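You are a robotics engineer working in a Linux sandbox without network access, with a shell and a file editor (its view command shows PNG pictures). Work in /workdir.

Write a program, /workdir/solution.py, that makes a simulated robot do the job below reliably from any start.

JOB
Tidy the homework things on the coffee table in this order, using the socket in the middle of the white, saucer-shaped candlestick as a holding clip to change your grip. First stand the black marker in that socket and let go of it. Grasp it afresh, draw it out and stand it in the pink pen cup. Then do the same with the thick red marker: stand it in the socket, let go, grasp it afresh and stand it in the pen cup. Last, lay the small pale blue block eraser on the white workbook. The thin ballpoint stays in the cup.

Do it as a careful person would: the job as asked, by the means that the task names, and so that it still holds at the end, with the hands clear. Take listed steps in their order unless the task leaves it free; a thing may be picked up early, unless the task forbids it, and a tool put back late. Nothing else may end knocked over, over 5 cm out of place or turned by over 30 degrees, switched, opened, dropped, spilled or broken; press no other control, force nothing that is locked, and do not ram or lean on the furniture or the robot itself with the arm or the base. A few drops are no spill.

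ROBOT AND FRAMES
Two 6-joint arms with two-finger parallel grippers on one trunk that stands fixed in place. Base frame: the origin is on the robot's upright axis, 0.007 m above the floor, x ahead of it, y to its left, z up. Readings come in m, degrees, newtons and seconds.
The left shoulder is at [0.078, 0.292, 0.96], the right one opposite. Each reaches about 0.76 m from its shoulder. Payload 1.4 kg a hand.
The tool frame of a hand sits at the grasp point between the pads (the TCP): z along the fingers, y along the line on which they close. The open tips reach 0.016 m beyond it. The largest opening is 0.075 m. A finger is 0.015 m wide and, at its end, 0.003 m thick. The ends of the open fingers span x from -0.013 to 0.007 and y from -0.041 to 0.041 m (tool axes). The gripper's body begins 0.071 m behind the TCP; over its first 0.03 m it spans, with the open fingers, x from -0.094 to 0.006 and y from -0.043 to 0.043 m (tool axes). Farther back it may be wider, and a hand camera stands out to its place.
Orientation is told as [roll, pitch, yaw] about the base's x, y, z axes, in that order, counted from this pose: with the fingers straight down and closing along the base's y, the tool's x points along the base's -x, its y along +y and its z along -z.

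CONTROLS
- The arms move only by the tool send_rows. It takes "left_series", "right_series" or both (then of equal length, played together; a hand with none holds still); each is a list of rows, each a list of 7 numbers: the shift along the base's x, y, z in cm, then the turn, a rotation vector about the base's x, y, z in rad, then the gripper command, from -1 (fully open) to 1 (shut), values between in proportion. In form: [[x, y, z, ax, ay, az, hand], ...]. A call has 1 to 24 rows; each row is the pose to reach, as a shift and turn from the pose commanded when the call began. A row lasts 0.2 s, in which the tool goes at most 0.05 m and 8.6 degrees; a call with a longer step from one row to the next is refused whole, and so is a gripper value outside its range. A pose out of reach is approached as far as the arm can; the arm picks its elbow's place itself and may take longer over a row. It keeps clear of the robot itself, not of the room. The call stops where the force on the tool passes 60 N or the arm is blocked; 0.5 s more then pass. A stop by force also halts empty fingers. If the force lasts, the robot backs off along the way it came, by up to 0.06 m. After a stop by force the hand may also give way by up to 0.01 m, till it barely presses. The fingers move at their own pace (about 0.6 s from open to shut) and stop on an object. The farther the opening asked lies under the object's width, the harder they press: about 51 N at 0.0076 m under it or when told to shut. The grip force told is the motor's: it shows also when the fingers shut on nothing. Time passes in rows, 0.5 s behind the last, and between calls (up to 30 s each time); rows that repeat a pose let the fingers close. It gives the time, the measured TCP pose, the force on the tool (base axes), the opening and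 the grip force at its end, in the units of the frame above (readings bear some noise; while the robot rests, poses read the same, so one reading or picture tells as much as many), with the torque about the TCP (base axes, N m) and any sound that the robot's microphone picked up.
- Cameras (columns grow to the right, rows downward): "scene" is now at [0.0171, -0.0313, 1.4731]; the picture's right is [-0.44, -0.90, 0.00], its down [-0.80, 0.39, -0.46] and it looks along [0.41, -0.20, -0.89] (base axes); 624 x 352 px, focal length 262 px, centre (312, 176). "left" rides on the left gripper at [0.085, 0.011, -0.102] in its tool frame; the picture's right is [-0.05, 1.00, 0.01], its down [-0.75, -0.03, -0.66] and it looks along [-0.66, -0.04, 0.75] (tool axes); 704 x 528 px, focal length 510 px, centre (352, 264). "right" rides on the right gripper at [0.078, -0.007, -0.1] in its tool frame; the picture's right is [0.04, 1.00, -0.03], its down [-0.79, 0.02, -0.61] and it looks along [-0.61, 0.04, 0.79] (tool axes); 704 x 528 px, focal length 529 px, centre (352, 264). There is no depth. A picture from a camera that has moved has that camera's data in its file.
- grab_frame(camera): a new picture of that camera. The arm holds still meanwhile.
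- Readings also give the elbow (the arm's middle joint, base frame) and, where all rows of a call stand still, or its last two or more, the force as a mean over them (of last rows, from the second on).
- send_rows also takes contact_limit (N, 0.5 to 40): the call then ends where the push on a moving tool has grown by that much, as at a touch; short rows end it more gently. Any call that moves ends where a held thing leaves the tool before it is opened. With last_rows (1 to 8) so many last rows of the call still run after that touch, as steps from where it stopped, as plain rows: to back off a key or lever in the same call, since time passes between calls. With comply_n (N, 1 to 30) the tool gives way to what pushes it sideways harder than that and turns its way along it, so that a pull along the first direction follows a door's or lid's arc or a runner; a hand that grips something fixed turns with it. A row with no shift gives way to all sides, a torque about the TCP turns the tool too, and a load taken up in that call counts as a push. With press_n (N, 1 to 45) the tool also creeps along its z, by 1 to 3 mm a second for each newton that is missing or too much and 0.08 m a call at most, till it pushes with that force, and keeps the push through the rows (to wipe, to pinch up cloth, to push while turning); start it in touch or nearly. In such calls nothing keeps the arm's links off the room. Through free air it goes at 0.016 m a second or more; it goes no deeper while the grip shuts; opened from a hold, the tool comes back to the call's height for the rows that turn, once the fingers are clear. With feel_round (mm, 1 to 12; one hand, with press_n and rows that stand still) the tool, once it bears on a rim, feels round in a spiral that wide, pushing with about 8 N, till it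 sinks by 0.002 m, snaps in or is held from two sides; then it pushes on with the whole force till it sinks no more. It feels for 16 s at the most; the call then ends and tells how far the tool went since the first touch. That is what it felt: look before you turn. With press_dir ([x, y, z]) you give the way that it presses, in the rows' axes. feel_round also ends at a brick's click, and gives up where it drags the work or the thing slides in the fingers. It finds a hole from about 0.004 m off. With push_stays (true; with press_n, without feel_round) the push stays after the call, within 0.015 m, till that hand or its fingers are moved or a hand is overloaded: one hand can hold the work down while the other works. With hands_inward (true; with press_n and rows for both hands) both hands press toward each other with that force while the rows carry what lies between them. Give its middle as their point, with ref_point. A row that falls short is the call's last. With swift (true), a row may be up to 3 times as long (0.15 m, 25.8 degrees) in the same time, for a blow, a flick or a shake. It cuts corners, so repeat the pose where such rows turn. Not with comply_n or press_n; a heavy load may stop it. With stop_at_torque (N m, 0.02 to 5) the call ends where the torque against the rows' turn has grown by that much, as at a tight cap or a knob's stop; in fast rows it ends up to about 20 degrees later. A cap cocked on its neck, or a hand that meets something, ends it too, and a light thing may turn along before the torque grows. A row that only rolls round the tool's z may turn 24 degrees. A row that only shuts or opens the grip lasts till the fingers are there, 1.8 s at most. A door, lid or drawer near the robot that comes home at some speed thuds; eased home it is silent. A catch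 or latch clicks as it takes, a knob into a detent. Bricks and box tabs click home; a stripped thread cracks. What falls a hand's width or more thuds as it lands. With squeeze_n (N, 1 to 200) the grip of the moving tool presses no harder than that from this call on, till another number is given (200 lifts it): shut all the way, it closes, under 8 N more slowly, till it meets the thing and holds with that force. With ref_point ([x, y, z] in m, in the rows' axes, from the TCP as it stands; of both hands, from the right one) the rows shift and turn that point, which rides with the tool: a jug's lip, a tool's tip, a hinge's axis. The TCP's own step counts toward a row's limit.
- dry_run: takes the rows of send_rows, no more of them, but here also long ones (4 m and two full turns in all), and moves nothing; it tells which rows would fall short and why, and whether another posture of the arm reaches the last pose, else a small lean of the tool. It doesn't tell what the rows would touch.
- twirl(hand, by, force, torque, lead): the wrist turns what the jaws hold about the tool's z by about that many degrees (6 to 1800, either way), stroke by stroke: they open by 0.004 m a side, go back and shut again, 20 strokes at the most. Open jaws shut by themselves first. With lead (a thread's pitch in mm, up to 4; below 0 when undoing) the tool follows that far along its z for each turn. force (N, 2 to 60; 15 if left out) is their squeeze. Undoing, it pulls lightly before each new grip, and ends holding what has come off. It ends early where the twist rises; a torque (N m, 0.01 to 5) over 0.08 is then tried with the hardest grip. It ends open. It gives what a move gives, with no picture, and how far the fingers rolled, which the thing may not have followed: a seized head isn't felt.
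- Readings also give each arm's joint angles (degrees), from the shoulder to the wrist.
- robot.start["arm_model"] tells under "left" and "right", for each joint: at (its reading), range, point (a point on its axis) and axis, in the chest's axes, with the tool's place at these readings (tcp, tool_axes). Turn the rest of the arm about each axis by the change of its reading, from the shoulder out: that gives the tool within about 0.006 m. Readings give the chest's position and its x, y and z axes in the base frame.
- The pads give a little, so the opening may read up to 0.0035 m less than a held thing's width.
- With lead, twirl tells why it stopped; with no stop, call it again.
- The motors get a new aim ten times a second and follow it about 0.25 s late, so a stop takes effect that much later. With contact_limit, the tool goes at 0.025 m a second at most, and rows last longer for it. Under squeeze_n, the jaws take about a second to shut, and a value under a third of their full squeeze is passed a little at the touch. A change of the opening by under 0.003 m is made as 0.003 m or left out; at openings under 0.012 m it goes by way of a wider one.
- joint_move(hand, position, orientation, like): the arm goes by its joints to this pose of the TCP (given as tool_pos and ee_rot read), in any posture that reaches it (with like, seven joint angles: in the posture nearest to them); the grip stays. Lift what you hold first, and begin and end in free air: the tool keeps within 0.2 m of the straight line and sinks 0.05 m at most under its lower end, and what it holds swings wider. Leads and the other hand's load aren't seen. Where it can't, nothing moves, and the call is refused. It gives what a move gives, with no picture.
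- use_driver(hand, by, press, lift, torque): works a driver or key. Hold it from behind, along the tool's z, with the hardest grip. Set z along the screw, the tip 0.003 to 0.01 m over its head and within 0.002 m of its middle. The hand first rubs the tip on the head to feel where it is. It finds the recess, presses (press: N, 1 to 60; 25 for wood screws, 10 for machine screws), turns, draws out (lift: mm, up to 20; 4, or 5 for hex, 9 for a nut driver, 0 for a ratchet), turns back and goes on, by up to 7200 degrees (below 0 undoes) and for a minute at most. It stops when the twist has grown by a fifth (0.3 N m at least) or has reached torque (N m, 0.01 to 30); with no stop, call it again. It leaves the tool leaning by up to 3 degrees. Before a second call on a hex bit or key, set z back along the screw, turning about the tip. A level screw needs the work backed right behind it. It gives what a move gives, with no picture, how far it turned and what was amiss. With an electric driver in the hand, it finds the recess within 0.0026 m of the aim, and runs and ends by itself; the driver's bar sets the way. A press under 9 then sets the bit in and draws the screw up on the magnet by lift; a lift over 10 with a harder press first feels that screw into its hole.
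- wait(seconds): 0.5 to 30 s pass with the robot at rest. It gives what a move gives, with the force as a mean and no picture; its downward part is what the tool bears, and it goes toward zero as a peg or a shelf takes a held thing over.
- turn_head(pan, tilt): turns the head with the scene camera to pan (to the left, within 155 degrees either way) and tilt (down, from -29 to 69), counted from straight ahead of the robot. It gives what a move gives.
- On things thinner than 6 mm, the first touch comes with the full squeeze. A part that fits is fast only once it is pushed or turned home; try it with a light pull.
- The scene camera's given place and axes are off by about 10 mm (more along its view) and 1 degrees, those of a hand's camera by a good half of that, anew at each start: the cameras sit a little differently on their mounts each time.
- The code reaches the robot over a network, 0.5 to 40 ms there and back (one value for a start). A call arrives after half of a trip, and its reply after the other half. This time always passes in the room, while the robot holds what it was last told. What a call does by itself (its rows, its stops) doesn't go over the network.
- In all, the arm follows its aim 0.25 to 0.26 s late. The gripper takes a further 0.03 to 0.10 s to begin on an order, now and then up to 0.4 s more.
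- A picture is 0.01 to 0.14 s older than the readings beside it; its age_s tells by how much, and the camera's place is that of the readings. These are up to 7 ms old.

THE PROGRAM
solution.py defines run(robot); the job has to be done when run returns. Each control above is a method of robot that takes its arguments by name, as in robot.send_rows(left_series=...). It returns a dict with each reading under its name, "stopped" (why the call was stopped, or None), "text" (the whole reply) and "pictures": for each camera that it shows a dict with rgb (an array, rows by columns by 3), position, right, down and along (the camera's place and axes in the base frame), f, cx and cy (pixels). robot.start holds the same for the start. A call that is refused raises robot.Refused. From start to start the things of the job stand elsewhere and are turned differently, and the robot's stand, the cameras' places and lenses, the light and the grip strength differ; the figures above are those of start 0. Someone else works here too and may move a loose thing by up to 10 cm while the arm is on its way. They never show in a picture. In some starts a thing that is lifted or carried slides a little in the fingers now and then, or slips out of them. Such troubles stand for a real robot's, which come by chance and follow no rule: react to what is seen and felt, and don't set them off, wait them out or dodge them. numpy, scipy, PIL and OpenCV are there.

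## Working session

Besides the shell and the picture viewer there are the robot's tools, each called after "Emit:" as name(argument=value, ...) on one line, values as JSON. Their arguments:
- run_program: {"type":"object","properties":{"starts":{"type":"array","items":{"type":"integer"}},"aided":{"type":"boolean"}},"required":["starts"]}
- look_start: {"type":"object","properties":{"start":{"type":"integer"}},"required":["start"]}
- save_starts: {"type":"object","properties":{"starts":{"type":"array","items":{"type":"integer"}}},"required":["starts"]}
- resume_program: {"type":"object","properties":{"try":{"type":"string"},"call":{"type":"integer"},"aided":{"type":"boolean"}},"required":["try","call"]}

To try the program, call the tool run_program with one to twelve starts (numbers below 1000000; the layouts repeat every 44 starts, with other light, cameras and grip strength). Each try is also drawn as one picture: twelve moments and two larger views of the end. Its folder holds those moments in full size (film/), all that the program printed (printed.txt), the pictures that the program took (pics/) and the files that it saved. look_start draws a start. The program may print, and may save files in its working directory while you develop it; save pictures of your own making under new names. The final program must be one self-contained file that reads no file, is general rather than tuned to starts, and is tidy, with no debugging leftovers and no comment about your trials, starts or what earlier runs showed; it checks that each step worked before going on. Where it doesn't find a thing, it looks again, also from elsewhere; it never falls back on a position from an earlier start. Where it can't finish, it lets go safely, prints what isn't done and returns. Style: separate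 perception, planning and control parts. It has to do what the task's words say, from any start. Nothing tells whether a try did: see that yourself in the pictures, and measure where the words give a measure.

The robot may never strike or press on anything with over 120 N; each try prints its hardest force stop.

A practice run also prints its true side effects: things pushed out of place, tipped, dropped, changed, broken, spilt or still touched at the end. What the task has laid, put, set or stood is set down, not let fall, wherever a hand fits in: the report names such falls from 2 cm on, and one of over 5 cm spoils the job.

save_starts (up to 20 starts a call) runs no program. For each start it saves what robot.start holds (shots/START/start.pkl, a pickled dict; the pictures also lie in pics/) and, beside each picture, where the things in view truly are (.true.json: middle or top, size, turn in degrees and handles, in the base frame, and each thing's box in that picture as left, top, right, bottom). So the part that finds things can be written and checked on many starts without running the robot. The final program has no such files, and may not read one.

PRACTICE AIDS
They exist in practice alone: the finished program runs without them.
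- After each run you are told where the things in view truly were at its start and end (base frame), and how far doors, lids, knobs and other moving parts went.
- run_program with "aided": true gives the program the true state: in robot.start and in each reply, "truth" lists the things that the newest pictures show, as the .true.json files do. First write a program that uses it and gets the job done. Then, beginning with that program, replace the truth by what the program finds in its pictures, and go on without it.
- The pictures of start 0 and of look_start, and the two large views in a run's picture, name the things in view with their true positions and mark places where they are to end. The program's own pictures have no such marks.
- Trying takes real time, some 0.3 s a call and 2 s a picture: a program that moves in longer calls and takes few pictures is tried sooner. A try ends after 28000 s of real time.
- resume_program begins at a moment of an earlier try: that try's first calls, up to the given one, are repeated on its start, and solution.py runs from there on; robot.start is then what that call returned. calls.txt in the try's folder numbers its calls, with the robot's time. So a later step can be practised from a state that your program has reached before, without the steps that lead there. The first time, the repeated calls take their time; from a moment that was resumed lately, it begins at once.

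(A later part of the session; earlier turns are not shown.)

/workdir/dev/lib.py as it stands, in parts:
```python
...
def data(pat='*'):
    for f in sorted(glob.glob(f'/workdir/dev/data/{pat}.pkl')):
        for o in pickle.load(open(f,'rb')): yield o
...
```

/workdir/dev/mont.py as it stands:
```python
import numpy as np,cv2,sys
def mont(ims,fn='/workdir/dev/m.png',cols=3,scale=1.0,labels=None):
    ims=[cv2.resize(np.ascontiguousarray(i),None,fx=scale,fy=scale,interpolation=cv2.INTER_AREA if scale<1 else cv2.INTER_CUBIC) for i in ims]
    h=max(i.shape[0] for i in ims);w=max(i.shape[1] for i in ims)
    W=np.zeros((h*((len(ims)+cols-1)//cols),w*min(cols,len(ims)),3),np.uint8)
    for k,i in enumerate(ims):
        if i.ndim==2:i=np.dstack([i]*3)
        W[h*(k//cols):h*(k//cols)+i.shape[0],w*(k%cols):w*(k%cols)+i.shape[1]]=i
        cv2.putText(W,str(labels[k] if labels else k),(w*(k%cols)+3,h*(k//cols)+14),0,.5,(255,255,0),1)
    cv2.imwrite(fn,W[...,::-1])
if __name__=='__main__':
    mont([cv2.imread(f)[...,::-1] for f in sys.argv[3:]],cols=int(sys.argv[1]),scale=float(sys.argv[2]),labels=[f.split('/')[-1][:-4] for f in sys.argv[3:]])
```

```bash
cd /workdir/dev && cat parts/p6_job.py
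```

```text
# ======================================================================================
# The job
# ======================================================================================

GOOD_PLAN = 0.004


class Scout:
    """Looks about with the head and the hands, and keeps the world up to date."""

    def __init__(self, robot, arms, world):
        self.robot, self.arms, self.world = robot, arms, world

    def travel(self, arm, joints):
        """Take an arm to these joints by a clear way, with the other arm parked."""
        if norm(arm.other.joints() - parked(arm.other.side)) > 0.3 and norm(joints - parked(arm.side)) > 0.3:
            self.travel(arm.other, parked(arm.other.side))
        space = Space(arm, self.world, other_stays=True)
        waypoints, clearance = space.route(arm.joints(), joints)
        if clearance < min(0, space.clearance(arm.joints())) - 0.003:
            raise Setback(f'the {arm.side} arm has no clear way')
        arm.follow(waypoints)

    def go(self, arm, pose):
        self.travel(arm, arm.joints_for(pose))

    def rise(self, arm):
        """Lift a hand straight out from among the things."""
        poses = shift(times(np.arange(0, 0.19, 0.02), Z)) @ arm.pose()
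        joints = arm.joints_for(poses)
        clearance = np.minimum(Space(arm, self.world).clearance(joints), 0.035)
        best = np.where(arm.linkage().margin(joints) > -0.002, clearance, -1).argmax()
        if best:
            arm.glide(poses[best])

    def park(self):
        for arm in sorted(self.arms.values(), key=lambda arm: -arm.pose()[2, 3]):
            if norm(arm.joints() - parked(arm.side)) > 0.3:
                self.travel(arm, parked(arm.side))

    def scene_view(self, toward=None):
        if toward is not None:
            self.robot.turn_head(pan=float(np.arctan2(toward[1], toward[0]) / DEG), tilt=66)
        view = SceneView(self.robot.grab_frame(camera='scene')['pictures']['scene'], self.world.scene_mount)
        stand = [(STAND_EDGE_X, -0.4), (STAND_EDGE_X, 0.4), (-0.1, 0.4), (-0.1, -0.4)]
        view.hide(view.project(np.c_[stand, [STAND_Z] * 4]), margin=1)
        for arm in self.arms.values():
            links = [origin(f) for f in arm.linkage().frames(arm.joints())]
            for link, radius in zip(zip(links, links[1:]), (0.04, 0.04, 0.04, 0.035)):
                distance = norm(np.mean(link, 0) - origin(view.camera()))
                view.hide(view.project(np.array(link)), margin=int(radius / distance * view.focal))
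        return view

    def survey(self):
        """Find the things roughly with the head camera, beginning with the cup."""
        world = self.world
        self.park()
        for pan in (0, -40, 40, -80, 80):
            view = self.scene_view(heading(pan * DEG))
            cup = world.detect(view, CUP, 0.5 * heading(pan * DEG), 0.45)
            candlestick = cup and world.detect(view, CANDLESTICK, cup.position(), 0.3, least=0.4)
            if candlestick:
                break
        else:
            raise Setback('the pen cup and the candlestick are not in sight')
        others = [world.detect(view, kind, cup.position(), radius, least=0.55)
                  for kind, radius in ((WORKBOOK, 0.48), (ERASER, 0.33), (RED, 0.3))]
        for found in filter(None, [cup, candlestick, *others]):
            world.sighted(found, view, same_within=0)
        world.refine()
        self.calibrate(self.nearest_arm(world.things[CANDLESTICK].position()))
        world.supported += [world.things[kind].position() for kind in (CUP, CANDLESTICK)]
        return True

    def glance(self, kind):
        """Where the head camera sees a thing, if it does."""
        world = self.world
        if kind is BLACK:
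            return None
        if not any(arm.load for arm in self.arms.values()):
            self.park()
        view = self.scene_view(world.last_place[CUP])
        found = world.detect(view, kind, world.last_place[CUP], 0.5, least=0.45)
        return found and found.position()

    def nearest_arm(self, point):
        """The arm to look at a point with: one that is at work anyway, unless it is much farther."""
        def effort(arm):
            busy = norm(arm.joints() - parked(arm.side)) > 0.3
            return (norm((point - origin(arm.linkage().root)) * LEVEL)
                    - 0.1 * arm.calibration.done - 0.08 * busy - bool(arm.load))

        return min(self.arms.values(), key=effort)

    def calibrate(self, arm):
        """Learn an arm's errors from views of its fingers, the candlestick and the cup."""
        if arm.calibration.done:
            return
        world, views = self.world, []
        before = world.things[CANDLESTICK].position()
        arm.open()
        for joints in plan_calibration(arm, world, 6):
            self.travel(arm, joints)
            views.append(arm.look())
        world.sightings += fit_fingers(views)
        seen = 0
        for view in views:
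            view.hide_hand()
            for kind in (CANDLESTICK, CUP):
                found = world.detect(view, kind, world.things[kind].position(), 0.09, UNSURE_LIFTS)
                seen += bool(found) and world.sighted(found, view, same_within=np.inf) < 0.15
        world.refine()
        world.shift_pens(world.things[CANDLESTICK].position() - before)
        if seen < 6:
            raise Setback(f'the {arm.side} camera did not see the candlestick and the cup')
        arm.calibration.done = True

    def look_at(self, points, **wishes):
        arm = self.nearest_arm(points.mean(0))
        self.calibrate(arm)
        self.travel(arm, plan_view(arm, self.world, points, **wishes))
        return arm.look()

    def check(self, view, kind, centre=None, radius=0.12):
        """Look for a resting thing in a picture; gives how far it is from its believed place."""
        world = self.world
        detect = world.detect_pen if isinstance(kind, Pen) else world.detect
        found = detect(view, kind, world.things[kind].position() if centre is None else centre, radius)
        if not found:
            return np.nan
        gap = world.sighted(found, view)
        world.refine()
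        return gap

    def areas(self, kind):
        """Where to search for a thing, the likeliest place first."""
        places = self.world.last_place
        yield places.get(kind, places.get(RED if kind is BLACK else None))
        yield self.glance(kind)
        back = np.arctan2(-places[CUP][1], -places[CUP][0])
        for angle in (25, -25, 80, -80, 150, -150):
            yield places[CUP] + 0.21 * heading(back + angle * DEG)

    def search(self, kind, area):
        """Look over a part of the table for a resting thing."""
        area = np.r_[area[:2], self.world.table.height()]
        self.check(self.look_at(area + disc(0.15, 0.045), distances=(0.35, 0.52)), kind, area, 0.2)

    def confirm(self, kind):
        """Look at a thing where it is believed to be, till two pictures agree on its place."""
        views, gap = [], np.inf
        while gap >= 0.012 and len(views) < 4:
            views.append(self.look_at(outskirts(self.world.things[kind]), unlike=views[-1:],
                                      distances=(0.22, 0.42 + 0.12 * (kind is WORKBOOK))))
            gap = self.check(views[-1], kind)
        neighbour = kind is BLACK and self.world.things.get(RED)
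        if neighbour and Outline(neighbour, views[-1]).visible.mean() > 0.6:
            self.check(views[-1], RED)
        return gap < 0.012

    def see_on_paper(self):
        """Look from several sides whether the eraser lies where it was laid."""
        views = []
        for _ in range(3):
            views.append(self.look_at(outskirts(self.world.things[ERASER]), tilts=(18, 40), unlike=views))
            if self.world.shows_on_paper(views[-1]):
                return True
        return False

    def find(self, kind):
        """Look for a resting thing where it is believed to be, then elsewhere."""
        world = self.world
        areas, area = (area for area in self.areas(kind) if area is not None), None
        while True:
            with contextlib.suppress(OutOfSight):
                if area is not None:
                    self.search(kind, area)
                if kind in world.things and self.confirm(kind):
                    world.supported.append(world.things[kind].position())
                    return True
            if kind not in (CUP, CANDLESTICK):
                world.things.pop(kind, None)
            area = next(areas, None)
            if area is None:
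                return False

    def require(self, kind):
        """Find a thing anew; of the cup, also how the pens lean in it."""
        if not self.find(kind):
            raise Setback(f'the {kind.name} is not to be found')
        if kind is CUP:
            self.find_standing(BALLPOINT, CUP)

    def find_standing(self, pen, holder):
        """Look from several sides at how the pens lean in a holder; tells whether this one is there."""
        world = self.world
        points = lathe((0.05, 0.01), (0.04, 0.12), (0.05, 0.2))[::3]
        tilts = (6, 26) if holder is CUP else (24, 45)
        views = []
        for _ in range(4):
            views.append(self.look_at(world.things[holder].position() + points, distances=(0.27, 0.4),
                                      tilts=tilts, unlike=views))
            if self.check(views[-1], holder) > 0.01:
                del views[:-1]
            if len(views) > 1 and pen in world.sight_standing(views, pen, holder):
                return True
        return False

    def locate(self, pen, holders):
        """In which of these holders a marker stands (None: it lies on the table)."""
        world = self.world
        believed, known = world.holder_of(pen), world.things.get(pen)
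        for holder in sorted(holders, key=lambda holder: holder is not believed):
            if self.find_standing(pen, holder) if holder else self.find(pen):
                return holder
            world.things.pop(pen, None)
        if believed is not CUP:
            raise Setback(f'the {pen.name} is not to be found')
        print(f'The {pen.name} was let go in the cup and is nowhere else, but is not plainly seen there.')
        known.carrier, world.things[pen] = world.things[CUP], known
        return CUP


class Hands:
    """Takes things up and puts them down."""

    def __init__(self, arms, world, scout):
        self.arms, self.world, self.scout = arms, world, scout
        self.doubted = {}

    def expect(self, seen, kind):
        """Break off for a new look at a thing that isn't seen, unless such a look found it unmoved."""
        position = self.world.things[kind].position()
        if not seen and norm(position - self.doubted.pop(kind, np.inf)) > 0.012:
            self.doubted[kind] = position
            raise Setback(f'the {kind.name} is not seen where it was')

    def pick(self, arm, kind, grip):
        """Take a resting thing off the table."""
        world, scout = self.world, self.scout
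        opening = pick_opening(world, kind, grip)
        scout.calibrate(arm)
        scout.go(arm, shift(0.06 * Z) @ footing(world.things[kind]) @ grip)
        view = arm.look()
        if kind is not ERASER:
            self.expect(world.track_pen(view, kind), kind)
        elif not scout.check(view, kind, radius=0.02) < 0.015:
            self.expect(False, kind)
        arm.open(opening)
        goal = footing(world.things[kind]) @ grip
        arm.approach(goal, -Z, (0.04, 0.027, 0.01))
        beyond = -0.001 if kind is ERASER else 0.008
        depth = min(arm.touch_down(goal, beyond), beyond)
        if depth < -0.009:
            raise Setback(f'the fingers did not get down beside the {kind.name}')
        arm.grasp(kind, shift(-depth * Z) @ world.things[kind].pose())
        del world.things[kind]
        arm.glide(shift(0.05 * Z) @ arm.pose())

    def lay(self, arm, spot, grip):
        """Set the load down on a footing and let go."""
        kind = arm.load.kind
        arm.approach(spot @ grip, -Z, [0.03])
        arm.touch_down(spot @ grip, beyond=0.025)
        arm.open(arm.opening + 0.018)
        self.world.put(kind, spot)
        self.world.last_place[kind] = origin(spot)
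        arm.glide(shift(0.06 * Z) @ arm.pose())
        arm.open()

    def fetch(self, kind, grips):
        """Take a thing in one of these grips; if none is in reach, only lay it where one will be."""
        merit, arm, grip = plan_pick(self.arms, self.world, kind, grips)
        relay = plan_relay(self.arms, self.world, kind, grips) if merit < GOOD_PLAN else [-1]
        if max(merit, relay[0]) < -0.02:
            raise Setback(f'the {kind.name} cannot be reached')
        if merit > relay[0] - 0.002:
            self.pick(arm, kind, grip)
            return arm
        _, arm, first_grip, spot, grip = relay
        self.pick(arm, kind, first_grip)
        self.scout.go(arm, shift(0.05 * Z) @ spot @ grip)
        self.lay(arm, spot, grip)
        return None

    def aim_at_socket(self, arm):
        """Hover with a marker and look at its lower end and the socket; gives the pose to end at."""
        world, views = self.world, []
        socket, load = world.things[CANDLESTICK], arm.load
        stance = plan_socket_stance(arm, world)

        def above(height, beyond=0.0):
            away = -unit(axis(stance @ load.grip(), 0) * LEVEL)
            return shift(socket.position() + beyond * away) @ stance @ shift(height * Z) @ arm.load.grip()

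        self.scout.go(arm, above(0.1))
        for height, beyond in ((0.065, 0.008), (0.045, 0), (0.038, 0)):
            views.append(arm.look())
            seen = socket is not world.things[CANDLESTICK]
            found = world.detect_socket(views[-1], socket, 0.003 if seen else 0.016)
            self.expect(found or seen or len(views) != 2, CANDLESTICK)
            socket = found or socket
            arm.load = measure_held(load, views)
            arm.descend_to(above(height, beyond))
        return above(0), -axis(stance, 2)

    def let_stand(self, arm, holder, opening):
        """Let go of a marker whose lower end is down in a holder, and draw the hand back."""
        world, pen = self.world, arm.load.kind
        stance = shift(-world.things[holder].position()) @ arm.pose() @ inverse(arm.load.grip())
        arm.open(opening)
        world.put(holder, footing(world.things[holder]))
        world.things[pen] = world.standing(pen, holder, origin(stance), axis(stance, 2))
        world.last_place[pen] = world.things[holder].position()
        arm.glide(shift(0.025 * Z) @ arm.pose() @ shift(-0.05 * Z))
        arm.open()

    def stand_in_socket(self, arm):
        goal, way = self.aim_at_socket(arm)
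        mouth = shift((SOCKET_FLOOR - SOCKET_TOP) * way) @ goal
        if arm.touch_down(mouth, 0.012, way) < np.inf or arm.touch_down(goal, 0.02, way) == np.inf:
            raise Setback(f'the {arm.load.kind.name} did not go into the socket')
        self.let_stand(arm, CANDLESTICK, FULLY_OPEN)

    def regrasp(self, pen):
        """Grasp the marker in the socket afresh and draw it out."""
        world, scout = self.world, self.scout
        merit, arm, grip = plan_regrasp(self.arms, world, pen)
        if merit < -0.015:
            raise Setback(f'the {pen.name} cannot be taken from the socket to the cup')
        scout.calibrate(arm)
        scout.go(arm, lower_end(world.things[pen]) @ grip @ shift(-0.06 * Z))
        view = arm.look()
        holder_shows = Outline(world.things[CANDLESTICK], view).visible.mean() > 0.4
        if holder_shows:
            self.expect(scout.check(view, CANDLESTICK) < 0.01, CANDLESTICK)
        self.expect(world.track_pen(view, pen) or holder_shows, pen)
        arm.open(0.045)
        foot = lower_end(world.things[pen])
        arm.approach(foot @ grip, axis(foot @ grip, 2), (0.035, 0.012, 0))
        arm.grasp(pen, world.things[pen].pose())
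        del world.things[pen]
        world.put(CANDLESTICK, footing(world.things[CANDLESTICK]))
        pivot = world.things[CANDLESTICK].position() + 0.02 * Z
        upright = shift(pivot) @ swing(axis(foot, 2), Z) @ shift(-pivot) @ arm.pose()
        arm.glide(shift(0.008 * Z) @ upright, pace=0.3)
        arm.approach(shift(0.06 * Z) @ upright, Z, (0.045, 0.03, 0))
        return arm

    def stand_in_cup(self, arm):
        world, scout, pen = self.world, self.scout, arm.load.kind
        stance = plan_cup_stance(arm, world)

        def above(height):
            return shift(world.things[CUP].position()) @ stance @ shift(height * Z) @ arm.load.grip()

        scout.go(arm, above(CUP_HOVER))
        view = arm.look()
        arm.load = measure_held(arm.load, [view])
        if Outline(world.things[CUP], view).visible.mean() < 0.4:
            view = scout.scene_view()
        self.expect(scout.check(view, CUP, radius=0.05) < 0.015, CUP)
        arm.descend_to(above(CUP_TOP + 0.005))
        if not -0.014 < arm.touch_down(above(0), 0.025, -axis(stance, 2)) < np.inf:
            raise Setback(f'the {pen.name} did not go down to the bottom of the cup')
        self.let_stand(arm, CUP, 0.035)

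    def lay_on_workbook(self, arm):
        world, scout = self.world, self.scout
        spots, dislike = workbook_spots(world)
        _, spot, grip = plan_laying(arm, world, spots, dislike, without=[WORKBOOK])
        scout.go(arm, shift(0.06 * Z) @ spot @ grip)
        self.expect(scout.check(scout.scene_view(), WORKBOOK, radius=0.04) < 0.02, WORKBOOK)
        self.lay(arm, spot, grip)

    def put_down(self, arm):
        """Get rid of a load safely: on a free spot, else in the socket, else right beneath."""
        spots, room = free_spots(self.world, arm.load.kind, 600)
        merit, spot, grip = plan_laying(arm, self.world, spots, np.maximum(0.025 - room, 0))
        try:
            if merit < -0.002 and arm.load.kind is not ERASER:
                self.stand_in_socket(arm)
            else:
                self.scout.go(arm, shift(0.05 * Z) @ spot @ grip)
                self.lay(arm, spot, grip)
        except Setback:
            if arm.load:
                arm.touch_down(arm.pose(), beyond=0.2)
                arm.open()

    def recover(self):
        """After a setback, get both hands free and clear."""
        for arm in self.arms.values():
            self.scout.rise(arm)
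            if arm.load:
                self.put_down(arm)
                self.scout.rise(arm)
            if arm.lost:
                self.world.last_place.update([arm.lost])
                arm.lost = None
            arm.open()


class Job:
    """Looks at how far each part of the job has got, and takes the next step from there."""

    def __init__(self, robot):
        self.arms = {side: Arm(robot, side) for side in SIDES}
        self.arms['left'].other, self.arms['right'].other = self.arms['right'], self.arms['left']
        self.world = World()
        self.scout = Scout(robot, self.arms, self.world)
        self.hands = Hands(self.arms, self.world, self.scout)
        self.stood_in_socket = set()

    def persist(self, advance, setbacks=7):
        """Advance a part of the job till it is seen to be done."""
        troubled = False
        for _ in range(20):
            try:
                if troubled:
                    self.hands.recover()
                troubled = False
                if advance():
                    return
            except Setback as setback:
                troubled, setbacks = True, setbacks - 1
                if not setbacks:
                    raise
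                print(f'Trying again: {setback}.')
        raise Setback('too many attempts')

    def deliver(self, arm, put, target, attempts=4):
        """Put a load in its place, looking at that place again after a failure."""
        for left in reversed(range(attempts)):
            try:
                return put(arm)
            except Setback as setback:
                if not left or not arm.load:
                    raise
                print(f'Trying again: {setback}.')
                self.scout.rise(arm)
                self.scout.require(target)

    def look_over_table(self):
        for kind in (ERASER, RED, WORKBOOK):
            self.scout.find(kind)
        self.scout.find_standing(BALLPOINT, CUP)
        return True

    def advance_marker(self, pen):
        scout, hands = self.scout, self.hands
        holder = scout.locate(pen, [CANDLESTICK] + [CUP] * (pen in self.stood_in_socket) + [None])
        if holder is CANDLESTICK:
            self.stood_in_socket.add(pen)
            scout.require(CUP)
            self.deliver(hands.regrasp(pen), hands.stand_in_cup, CUP)
        elif holder is None:
            arm = hands.fetch(pen, grips_for_socket(self.arms, self.world, pen))
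            if arm:
                self.deliver(arm, hands.stand_in_socket, CANDLESTICK)
        return holder is CUP

    def advance_eraser(self):
        scout, hands, world = self.scout, self.hands, self.world

        def laid():
            return ERASER in world.things and world.on_workbook(world.things[ERASER].corners())

        scout.require(WORKBOOK)
        if not (laid() and scout.see_on_paper()):
            scout.require(ERASER)
        if laid():
            return True
        arm = hands.fetch(ERASER, grips_for_workbook(self.arms, world))
        if arm:
            self.deliver(arm, hands.lay_on_workbook, WORKBOOK)
        return False

    def run(self):
        parts = {'find the table': self.scout.survey,
                 'look over the things': self.look_over_table,
                 'stand the black marker in the cup': lambda: self.advance_marker(BLACK),
                 'stand the red marker in the cup': lambda: self.advance_marker(RED),
                 'lay the eraser on the workbook': self.advance_eraser}
        try:
            for name in list(parts):
                self.persist(parts[name])
                del parts[name]
        except Setback as setback:
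            print(f'Not done, as {setback}:', '; '.join(parts) + '.')
        try:
            self.hands.recover()
            self.scout.park()
        except Setback as setback:
            print(f'The hands are not drawn back, as {setback}.')


def run(robot):
    Job(robot).run()
```

```bash
cd /workdir/dev && cat t_wb.py t_wb3.py t_wb5.py; cat devtail.py; cat build.sh; ls /tmp/*.pkl | head -50
```

```text
"""collect candidates: t_wb.py kind part"""
from lib import *
import json
def scenes():
    for f in sorted(glob.glob('data/*.pkl')):
        r=f[5:-4];o=next(o for o in data(r) if o['done'] and 'workbook' in o['T'] and 'eraser' in o['T']);P=sorted(glob.glob(f'../runs/{r}/pics/*scene.png'))[1];yield dict(o,scene=P,i=-1)
def view_of(o):
    if 'scene' not in o: return Plain(o)
    L=pickle.load(open(f"../runs/{o['run']}/log.pkl",'rb'));p=next(r['pictures']['scene'] for n,k,r in L[1:] if 'scene' in r['pictures'])
    v=SceneView(dict(p,rgb=np.ascontiguousarray(cv2.imread(o['scene'])[...,::-1])),Unknown(*[1]*6))
    v.hide(v.project(np.c_[[(STAND_EDGE_X,-.4),(STAND_EDGE_X,.4),(-.1,.4),(-.1,-.4)],[STAND_Z]*4]),margin=1);return v
if __name__=='__main__':
  name=sys.argv[1];K=KN[name];R=[]
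  for n,o in enumerate(itertools.chain(scenes(),data('01[3-9]*'))):
    if n%2!=int(sys.argv[2]) or not o['done'] or o['load'] or name not in o['T'] or 'candlestick' not in o['things'] or (o['run']=='019_start35' and o['i']>400): continue
    v=view_of(o);W=world_of(o);ERASER.size.value=o.get('esize',np.zeros(3));sc='scene' in o
    t=tpos(o['T'],name)+offset(o)*(not sc)
    if K is ERASER and W.on_workbook(t): continue
    c=tpos(o['T'],'pen cup') if sc else v.on_level(np.array([352.,170]),o['h'])
    if not sc and norm(c-origin(v.camera()))>.6: continue
    vis=Outline(W.resting(K,t,o['T'][name]['yaw']*DEG-(K is ERASER)*np.pi/2,.001),v).visible.mean()
    if not sc and vis<.5 and (norm(c-origin(v.camera()))<.33 or n%5 and o['run']!='019_start34'): continue
    if K is ERASER and not sc and norm(t-origin(v.camera()))>.25 and n%3: continue
    G=sweep(v,lambda at,yaw:W.resting(K,at,yaw,.005),c if sc or vis<.5 else t,.48 if sc else .2 if vis<.5 else .12,5)
    for b in G: fit([b],[v],[b.error])
    R.append((o,vis,[(b.pose(),norm((b.position()-t)*LEVEL)) for b in G]))
  pickle.dump(R,open('/tmp/c_%s%s.pkl'%(name,sys.argv[2]),'wb'));print(len(R))
import pickle,numpy as np
sat=lambda s:s/(s+1)
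def sc(r,sup,lop=.7):
    s,n=sup[r['vis']],r['n'][r['vis']];return (s.mean()-lop*np.linalg.norm((s-s.mean())@n)/len(s))*min(1,.6+.6*r['vis'].mean())
V={'now':lambda r:sc(r,sat(r['pol'])),'max1':lambda r:sc(r,sat(np.maximum(r['pol'],r['any']))),'max.5':lambda r:sc(r,sat(np.maximum(r['pol'],.5*r['any']))),'cap.7':lambda r:sc(r,np.maximum(sat(r['pol']),.7*sat(2*r['any']))),
 'hard':lambda r:sc(r,np.maximum(sat(r['pol']/2),.6*sat(r['any']))),'nolop':lambda r:sc(r,sat(r['pol']),0)}
if __name__=='__main__':
 for name in('workbook','eraser'):
  F=pickle.load(open('/tmp/f_%s.pkl'%name,'rb'))
  for k,f in V.items():
    T=[];N=[];beat=0;t34=[]
    for o,vis,rows in F:
        tol=.05 if 'scene' in o else .015
        t=max([f(r) for r in rows if r['e']<tol],default=0);n=max([f(r) for r in rows if r['e']>2*tol],default=0)
        if vis>(.6 if name=='workbook' else .9) and t: T.append(t);beat+=n>t;t34+=[t]*(o['run']=='019_start34')
        if not t: N.append(n)
    print(name[:2],k,len(T),np.quantile(T,[.01,.03,.1,.5]).round(2),'34:',np.quantile(t34,[.1,.5]).round(2),len(N),np.quantile(N,[.5,.8,.9,.97]).round(2),beat)
from t_wb import *
from t_wb3 import V,sc,sat
F=pickle.load(open('/tmp/f_workbook.pkl','rb'))
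def crossings(v,P,inset):
    c=np.array([(1,1),(-1,1),(-1,-1),(1,-1)])*(np.array([.297,.21])/2-inset);c=np.c_[c,[.014]*4]
    ring=np.linspace(c,np.roll(c,-1,0),200,axis=1).reshape(-1,3);u=v.project(place(P,ring));d=sample(v.cue('dark')[0],u)
    line=(ndimage.white_tophat(d,11,mode='wrap')>1.5)&(ndimage.minimum_filter1d(v.shows(u),11,mode='wrap'))
    return ndimage.label(line)[1]
for o,vis,rows in F:
    v=view_of(o)
    for r in rows: r['x']=min(crossings(v,r['P'],.008),crossings(v,r['P'],.015))
vis=lambda r:min(1,.3+r['vis'].mean())/min(1,.6+.6*r['vis'].mean())
V2={'now':V['now'],'now-x':lambda r:V['now'](r)-.1*min(r['x'],3),'now-x vis':lambda r:V['now'](r)*vis(r)-.1*min(r['x'],3),'max1-x vis':lambda r:V['max1'](r)*vis(r)-.1*min(r['x'],3),'nolop-x vis':lambda r:V['nolop'](r)*vis(r)-.1*min(r['x'],3),
 'mx.5 lop.3':lambda r:sc(r,sat(np.maximum(r['pol'],.5*r['any'])),.3)*vis(r)-.1*min(r['x'],3)}
for k,f in V2.items():
    T=[];N=[];beat=0;t34=[];X=[]
    for o,vi,rows in F:
        tol=.05 if 'scene' in o else .015
        t=max([f(r) for r in rows if r['e']<tol],default=0);n=max([f(r) for r in rows if r['e']>.1],default=0);X+=[r['x'] for r in rows if r['e']<tol]
        if vi>.6 and t: T.append(t);beat+=n>t;t34+=[t]*(o['run']=='019_start34')
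        N.append(n)
    print(k,len(T),np.quantile(T,[.01,.03,.1,.5])*100,'34:',np.quantile(t34,[.1,.5])*100,len(N),np.quantile(N,[.8,.9,.97,.99,1])*100,beat)
print(np.bincount(X))


# ---- dev only
import pickle, time, traceback
LOG, TRACE = [], []
class Tap:
    def __init__(s, robot):
        s.r, s.start, s.Refused = robot, robot.start, robot.Refused
        s.log('start', {}, robot.start)
    def log(s, name, k, r):
        LOG.append((name, k, {**r, 'pictures': {c: {a: b for a, b in p.items() if a != 'rgb'} for c, p in r.get('pictures', {}).items()}}))
    def __getattr__(s, name):
        def call(**k):
            _flush()
            r = getattr(s.r, name)(**k); s.log(name, k, r); return r
        return call
def _short(a):
    if isinstance(a, Kind): return a.name
    if isinstance(a, Arm): return a.side
    if isinstance(a, Body): return '%s:%.2f' % (a.kind.name, getattr(a, 'score', -1))
    if isinstance(a, (float, np.floating)): return '%.4f' % a
    if isinstance(a, (bool, np.bool_, str)) or a is None: return str(a)
    if isinstance(a, tuple): return ' '.join(filter(None, map(_short, a)))
    if isinstance(a, np.ndarray) and a.shape == (3,): return str(a.round(2))
    return ''
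DEPTH = [0]
def _trace(owner, name):
    f = owner[name] if isinstance(owner, dict) else getattr(owner, name)
    def g(*a, **k):
        i = len(TRACE); TRACE.append('%3d %s%s(%s)' % (len(LOG) - 1, ' ' * DEPTH[0], name, _short(a))); DEPTH[0] += 1
        try:
            r = f(*a, **k); TRACE[i] += ' -> ' + _short(r) if r is not None or name.startswith('detect') else ''; return r
        except Setback as e:
            TRACE[i] += ' !! %s' % e; raise
        finally: DEPTH[0] -= 1
    owner.__setitem__(name, g) if isinstance(owner, dict) else setattr(owner, name, g)
for _o, _ns in ((Job, [n for n in vars(Job) if n[0] != '_' and n != 'run']), (Scout, 'survey check find find_standing locate glance see_on_paper'.split()), (World, [n for n in vars(World) if n[:5] in ('detec', 'track')]),
                (Arm, ['touch_down', 'grasp']), (globals(), ['plan_pick', 'plan_relay', 'plan_regrasp', 'measure_held'])):
    for _n in _ns: _trace(_o, _n)
VIEWS, PEND, JOB, PRIOR = [], [], [], {}
def _flush():
    while PEND and JOB:
        a, v, i = PEND.pop(); W = JOB[0].world
        if not i: continue
        th = {k.name: (b.pose(), b.carrier is W.table) for k, b in W.things.items()}
        VIEWS.append(dict(i=i, v=v, done=False, side=a.side, q=v.joints, prior=a.load and PRIOR[a.side], load=a.load and (a.load.kind.name, a.load.local()), f=v.focal, opening=v.opening, esize=ERASER.size.value,
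                          npic=sum(len(r['pictures']) for _, _, r in LOG[1:i + 1])))
        for o in VIEWS:
            if not o['done']: o.update(cam=o['v'].camera(), tool=o['v'].tool(), h=W.table.height(), things=th, done=a.calibration.done)
def _wrap(owner, name, after):
    f = getattr(owner, name)
    def g(s, *a, **k):
        r = f(s, *a, **k); after(s, r); return r
    setattr(owner, name, g)
_wrap(Arm, 'look', lambda s, v: PEND.append((s, v, len(LOG) - 1)))
_wrap(Arm, 'grasp', lambda s, r: PRIOR.__setitem__(s.side, (s.load.local(), len(LOG) - 1)))
_wrap(Job, '__init__', lambda s, r: JOB.append(s))
_run = run
def run(robot):
    try: _run(Tap(robot))
    except Exception: print(traceback.format_exc()[-700:])
    finally:
        _flush(); pickle.dump([{k: v for k, v in o.items() if k != 'v'} for o in VIEWS], open('views.pkl', 'wb'))
        pickle.dump(LOG, open('log.pkl', 'wb')); open('trace.txt', 'w').write('\n'.join(TRACE) + '\n')
        import resource; open('use.txt', 'w').write('%d MB %d s\n' % (resource.getrusage(0).ru_maxrss // 1024, time.process_time()))
#!/bin/sh
cd /workdir/dev; cat parts/p*.py > ../solution.py; [ "$1" = final ] || cat devtail.py >> ../solution.py; python3 -c "exec(open('../solution.py').read())"
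/tmp/c_eraser0.pkl
/tmp/c_eraser1.pkl
/tmp/c_workbook0.pkl
/tmp/c_workbook1.pkl
/tmp/era.pkl
/tmp/erb.pkl
/tmp/f_eraser.pkl
/tmp/f_workbook.pkl
```

```bash
cd /workdir/dev && cat t_wb2.py lib.py w.py; grep -n "workbook" ../runs/019_start34/trace.txt | head -60
```

```text
from t_wb import *
name=sys.argv[1];K=KN[name];F=[]
def anyedge(O,n=5):
    px=O.pixels+np.array([-1,0,1.])[:,None,None]*O.normals
    s=np.stack([sample(s,px) for s in O.view.colours()[1]],-1)
    a,b=(norm(ndimage.uniform_filter1d(dot(s,d[:,None]),n,axis=-2,mode='wrap')) for d in (O.normals,O.normals[:,::-1]*[1,-1]))
    return edge_strength(a,b).max(0)
R=sum((pickle.load(open('/tmp/c_%s%d.pkl'%(name,k),'rb')) for k in (0,1)),[])
for o,vis,C in R:
    v=view_of(o);t=Table();t.error.value[0]=-.43;ERASER.size.value=o.get('esize',np.zeros(3));rows=[]
    for P,e in C:
        b=Body(K,t,P,[0]*6);O=Outline(b,v)
        if O.visible.mean()<.15 or not O.has_its_colour(): continue
        pol=O.strength(O.pixels+np.array([-1,0,1.])[:,None,None]*O.normals).max(0)
        rows.append(dict(e=e,pol=pol,any=anyedge(O),vis=O.visible,n=O.normals,P=P))
    F.append((o,vis,rows))
pickle.dump(F,open('/tmp/f_%s.pkl'%name,'wb'))
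import pickle,glob,time,sys,os,truth as tr
from mont import mont
for _f in sorted(glob.glob('/workdir/dev/parts/p*.py')): exec(compile(open(_f).read(),_f,'exec'))
np.set_printoptions(precision=1,suppress=True,linewidth=220)
def told(st,c): return frame(Rotation.from_euler('xyz',st[c+'_ee_rot'],degrees=True).as_matrix()@np.diag([-1.,1,-1]),st[c+'_tool_pos'])
KN={'black':BLACK,'red':RED,'eraser':ERASER,'workbook':WORKBOOK,'pen cup':CUP,'white candlestick_top':CANDLESTICK,'ballpoint pen':BALLPOINT}
def tpos(T,n): return np.array(T[n].get('centre') or T[n]['top'])
def draw(view,bodies,k=1,gamma=.7):
    im=np.clip((view.rgb/255.)**gamma*255,0,255).astype(np.uint8);im[view.free==0]//=2
    im=cv2.resize(im,None,fx=k,fy=k,interpolation=cv2.INTER_CUBIC)
    for b in bodies:
        if b is None: continue
        for u in (b if isinstance(b,Outline) else Outline(b,view)).pixels:
            x,y=((u+.5)*k).astype(int)
            if 0<=x<im.shape[1] and 0<=y<im.shape[0]: im[y:y+2,x:x+2]=(0,255,0)
    return im
class Plain(HandView):
    def __init__(s,o):
        C=o['cam'];View.__init__(s,dict(rgb=np.ascontiguousarray(cv2.imread(o['file'])[...,::-1]),f=o['f'],cx=352,cy=264,right=C[:3,0],down=C[:3,1],along=C[:3,2],position=C[:3,3]));s.o=o;s.opening=o['opening'];s.hide_hand()
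    def tool(s): return s.o['tool']
    def mount(s): return inverse(s.o['tool'])@s.o['cam']
    def unknowns(s): return []
def data(pat='*'):
    for f in sorted(glob.glob(f'/workdir/dev/data/{pat}.pkl')):
        for o in pickle.load(open(f,'rb')): yield o
def world_of(o):
    W=World();W.table.error.value[0]=o['h']-.43
    for k in KN.values():
        if k.name in o['things']:
            P,rest=o['things'][k.name];b=W.resting(k,0*Z,0,.001);b.guess=shift(-o['h']*Z)@P
            if rest: W.things[k]=b
    return W
def strip(v,P,k=3,w=14,l=125):
    a=P[:3,2];c=P[:3,3];s=unit(np.cross(a,c-v.camera()[:3,3]))
    pts=c+np.arange(-l,l,1/k)[None,:,None]/1000*a+np.arange(-w,w,1/k)[:,None,None]/1000*s
    im=sample(v.rgb,v.project(pts),cv2.INTER_CUBIC);return ((im/255.)**.6*255).astype(np.uint8)
def offset(o): return (o['things']['candlestick'][0][:3,3]-tpos(o['T'],'white candlestick_top'))*LEVEL
if os.path.exists('/workdir/dev/m.png'): os.remove('/workdir/dev/m.png')
"""w.py scale run:i,i ... : whole views with beliefs"""
from lib import *
ims=[];lab=[];sc=float(sys.argv[1]);K={k.name:k for k in KN.values()}
for a in sys.argv[2:]:
    r,I=a.split(':');D={o['i']:o for o in data(r.replace('_','_start'))}
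    for i in (I.split(',') if '-' not in I else [i for i in D if int(I.split('-')[0])<=i<=int(I.split('-')[1])]):
        o=D[int(i)];v=Plain(o);t=Table();t.error.value[0]=-.43;ERASER.size.value=o.get('esize',np.zeros(3))
        B=[Body(K[n],t,P,[0]*6) for n,(P,_) in o['things'].items()]+([Held(K[o['load'][0]],o['load'][1])] if o['load'] else [])
        im=np.clip((v.rgb/255.)**.7*255,0,255).astype(np.uint8)
        for b in B:
            for u in Outline(b,v).pixels[::3]: cv2.circle(im,tuple(np.clip(u,-99,9999).round().astype(int).tolist()),1,(0,255,0),-1)
            if isinstance(b.kind,Pen): cv2.circle(im,tuple(np.clip(v.pixels(b.in_camera(v,np.array([.55*b.kind.length*Z])))[0],-99,9999).astype(int).tolist()),4,(255,255,0),-1)
        ims.append(im[:470]);lab.append(f'{r} {i}')
mont(ims,cols=int(1770//(704*sc)),labels=lab,scale=sc)
5:  4   detect(workbook [0.41 0.09 0.43] 0.4800) -> None
28: 22   find(workbook) -> False
29: 22    glance(workbook)
30: 26     detect(workbook [0.42 0.08 0.43] 0.5000) -> None
31: 29    check(workbook [ 0.25 -0.04  0.43] 0.2000) -> nan
32: 29     detect(workbook [ 0.25 -0.04  0.43] 0.2000) -> None
33: 31    check(workbook [0.22 0.13 0.43] 0.2000) -> inf
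34: 31     detect(workbook [0.22 0.13 0.43] 0.2000) -> workbook:0.60
35: 33    check(workbook) -> 0.1054
36: 33     detect(workbook [0.13 0.32 0.43] 0.1200) -> workbook:0.71
37: 35    check(workbook) -> nan
38: 35     detect(workbook [0.11 0.22 0.43] 0.1200) -> None
39: 37    check(workbook [ 0.43 -0.13  0.43] 0.2000) -> nan
40: 37     detect(workbook [ 0.43 -0.13  0.43] 0.2000) -> None
41: 39    check(workbook [0.35 0.28 0.43] 0.2000) -> nan
42: 39     detect(workbook [0.35 0.28 0.43] 0.2000) -> None
43: 41    check(workbook [0.62 0.01 0.43] 0.2000) -> inf
44: 41     detect(workbook [0.62 0.01 0.43] 0.2000) -> workbook:0.48
45: 43    check(workbook) -> nan
46: 43     detect(workbook [ 0.72 -0.03  0.43] 0.1200) -> None
47: 45    check(workbook [0.58 0.22 0.43] 0.2000) -> nan
48: 45     detect(workbook [0.58 0.22 0.43] 0.2000) -> None
166:263  advance_eraser() !! the workbook is not to be found
167:263   find(workbook) -> False
168:265    check(workbook [ 0.72 -0.03  0.43] 0.2000) -> nan
169:265     detect(workbook [ 0.72 -0.03  0.43] 0.2000) -> None
170:265    glance(workbook)
171:269     detect(workbook [0.43 0.07 0.43] 0.5000) -> None
172:272    check(workbook [ 0.26 -0.05  0.43] 0.2000) -> nan
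173:272     detect(workbook [ 0.26 -0.05  0.43] 0.2000) -> None
174:274    check(workbook [0.23 0.13 0.43] 0.2000) -> nan
175:274     detect(workbook [0.23 0.13 0.43] 0.2000) -> None
188:291    check(workbook [ 0.43 -0.14  0.43] 0.2000) -> inf
189:291     detect(workbook [ 0.43 -0.14  0.43] 0.2000) -> workbook:0.63
190:293    check(workbook) -> nan
191:293     detect(workbook [ 0.49 -0.22  0.43] 0.1200) -> None
192:297    check(workbook [0.34 0.3  0.43] 0.2000) -> nan
193:297     detect(workbook [0.34 0.3  0.43] 0.2000) -> None
194:299    check(workbook [0.6  0.03 0.43] 0.2000) -> nan
195:299     detect(workbook [0.6  0.03 0.43] 0.2000) -> None
196:301    check(workbook [0.57 0.24 0.43] 0.2000) -> inf
197:301     detect(workbook [0.57 0.24 0.43] 0.2000) -> workbook:0.57
198:305    check(workbook) -> 0.0890
199:305     detect(workbook [0.75 0.16 0.43] 0.1200) -> workbook:0.46
200:307    check(workbook) -> nan
201:307     detect(workbook [0.73 0.07 0.43] 0.1200) -> None
202:307  advance_eraser() !! the workbook is not to be found
203:307   find(workbook) -> False
204:309    check(workbook [0.73 0.07 0.43] 0.2000) -> nan
205:309     detect(workbook [0.73 0.07 0.43] 0.2000) -> None
206:309    glance(workbook)
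207:313     detect(workbook [0.41 0.11 0.42] 0.5000) -> None
208:316    check(workbook [ 0.25 -0.03  0.43] 0.2000) -> nan
209:316     detect(workbook [ 0.25 -0.03  0.43] 0.2000) -> None
210:320    check(workbook [0.2  0.14 0.43] 0.2000) -> inf
211:320     detect(workbook [0.2  0.14 0.43] 0.2000) -> workbook:0.50
212:322    check(workbook) -> 0.1615
213:322     detect(workbook [0.08 0.31 0.43] 0.1200) -> workbook:0.75
214:324    check(workbook) -> nan
215:324     detect(workbook [0.12 0.25 0.43] 0.1200) -> None
```

```bash
cd /workdir/dev && export OMP_NUM_THREADS=1 && python3 w.py 0.6 019_34:29,31,33,35,37,39,41,43,291,293,301,322 && python3 - <<'E'
from lib import *
o=next(o for o in data('019_start34') if 'workbook' in o['T'])
print(o['T']['workbook'])
E
python3 w.py 0.6 019_34:29,31,33,35,37,39,41,43,291,293,301,322
```

```text
{'name': 'workbook', 'centre': [0.496, -0.219, 0.434], 'size': [0.297, 0.21, 0.014], 'yaw': 70.0, 'tilt': 0, 'foot_top_z': [0.427, 0.441]}
```

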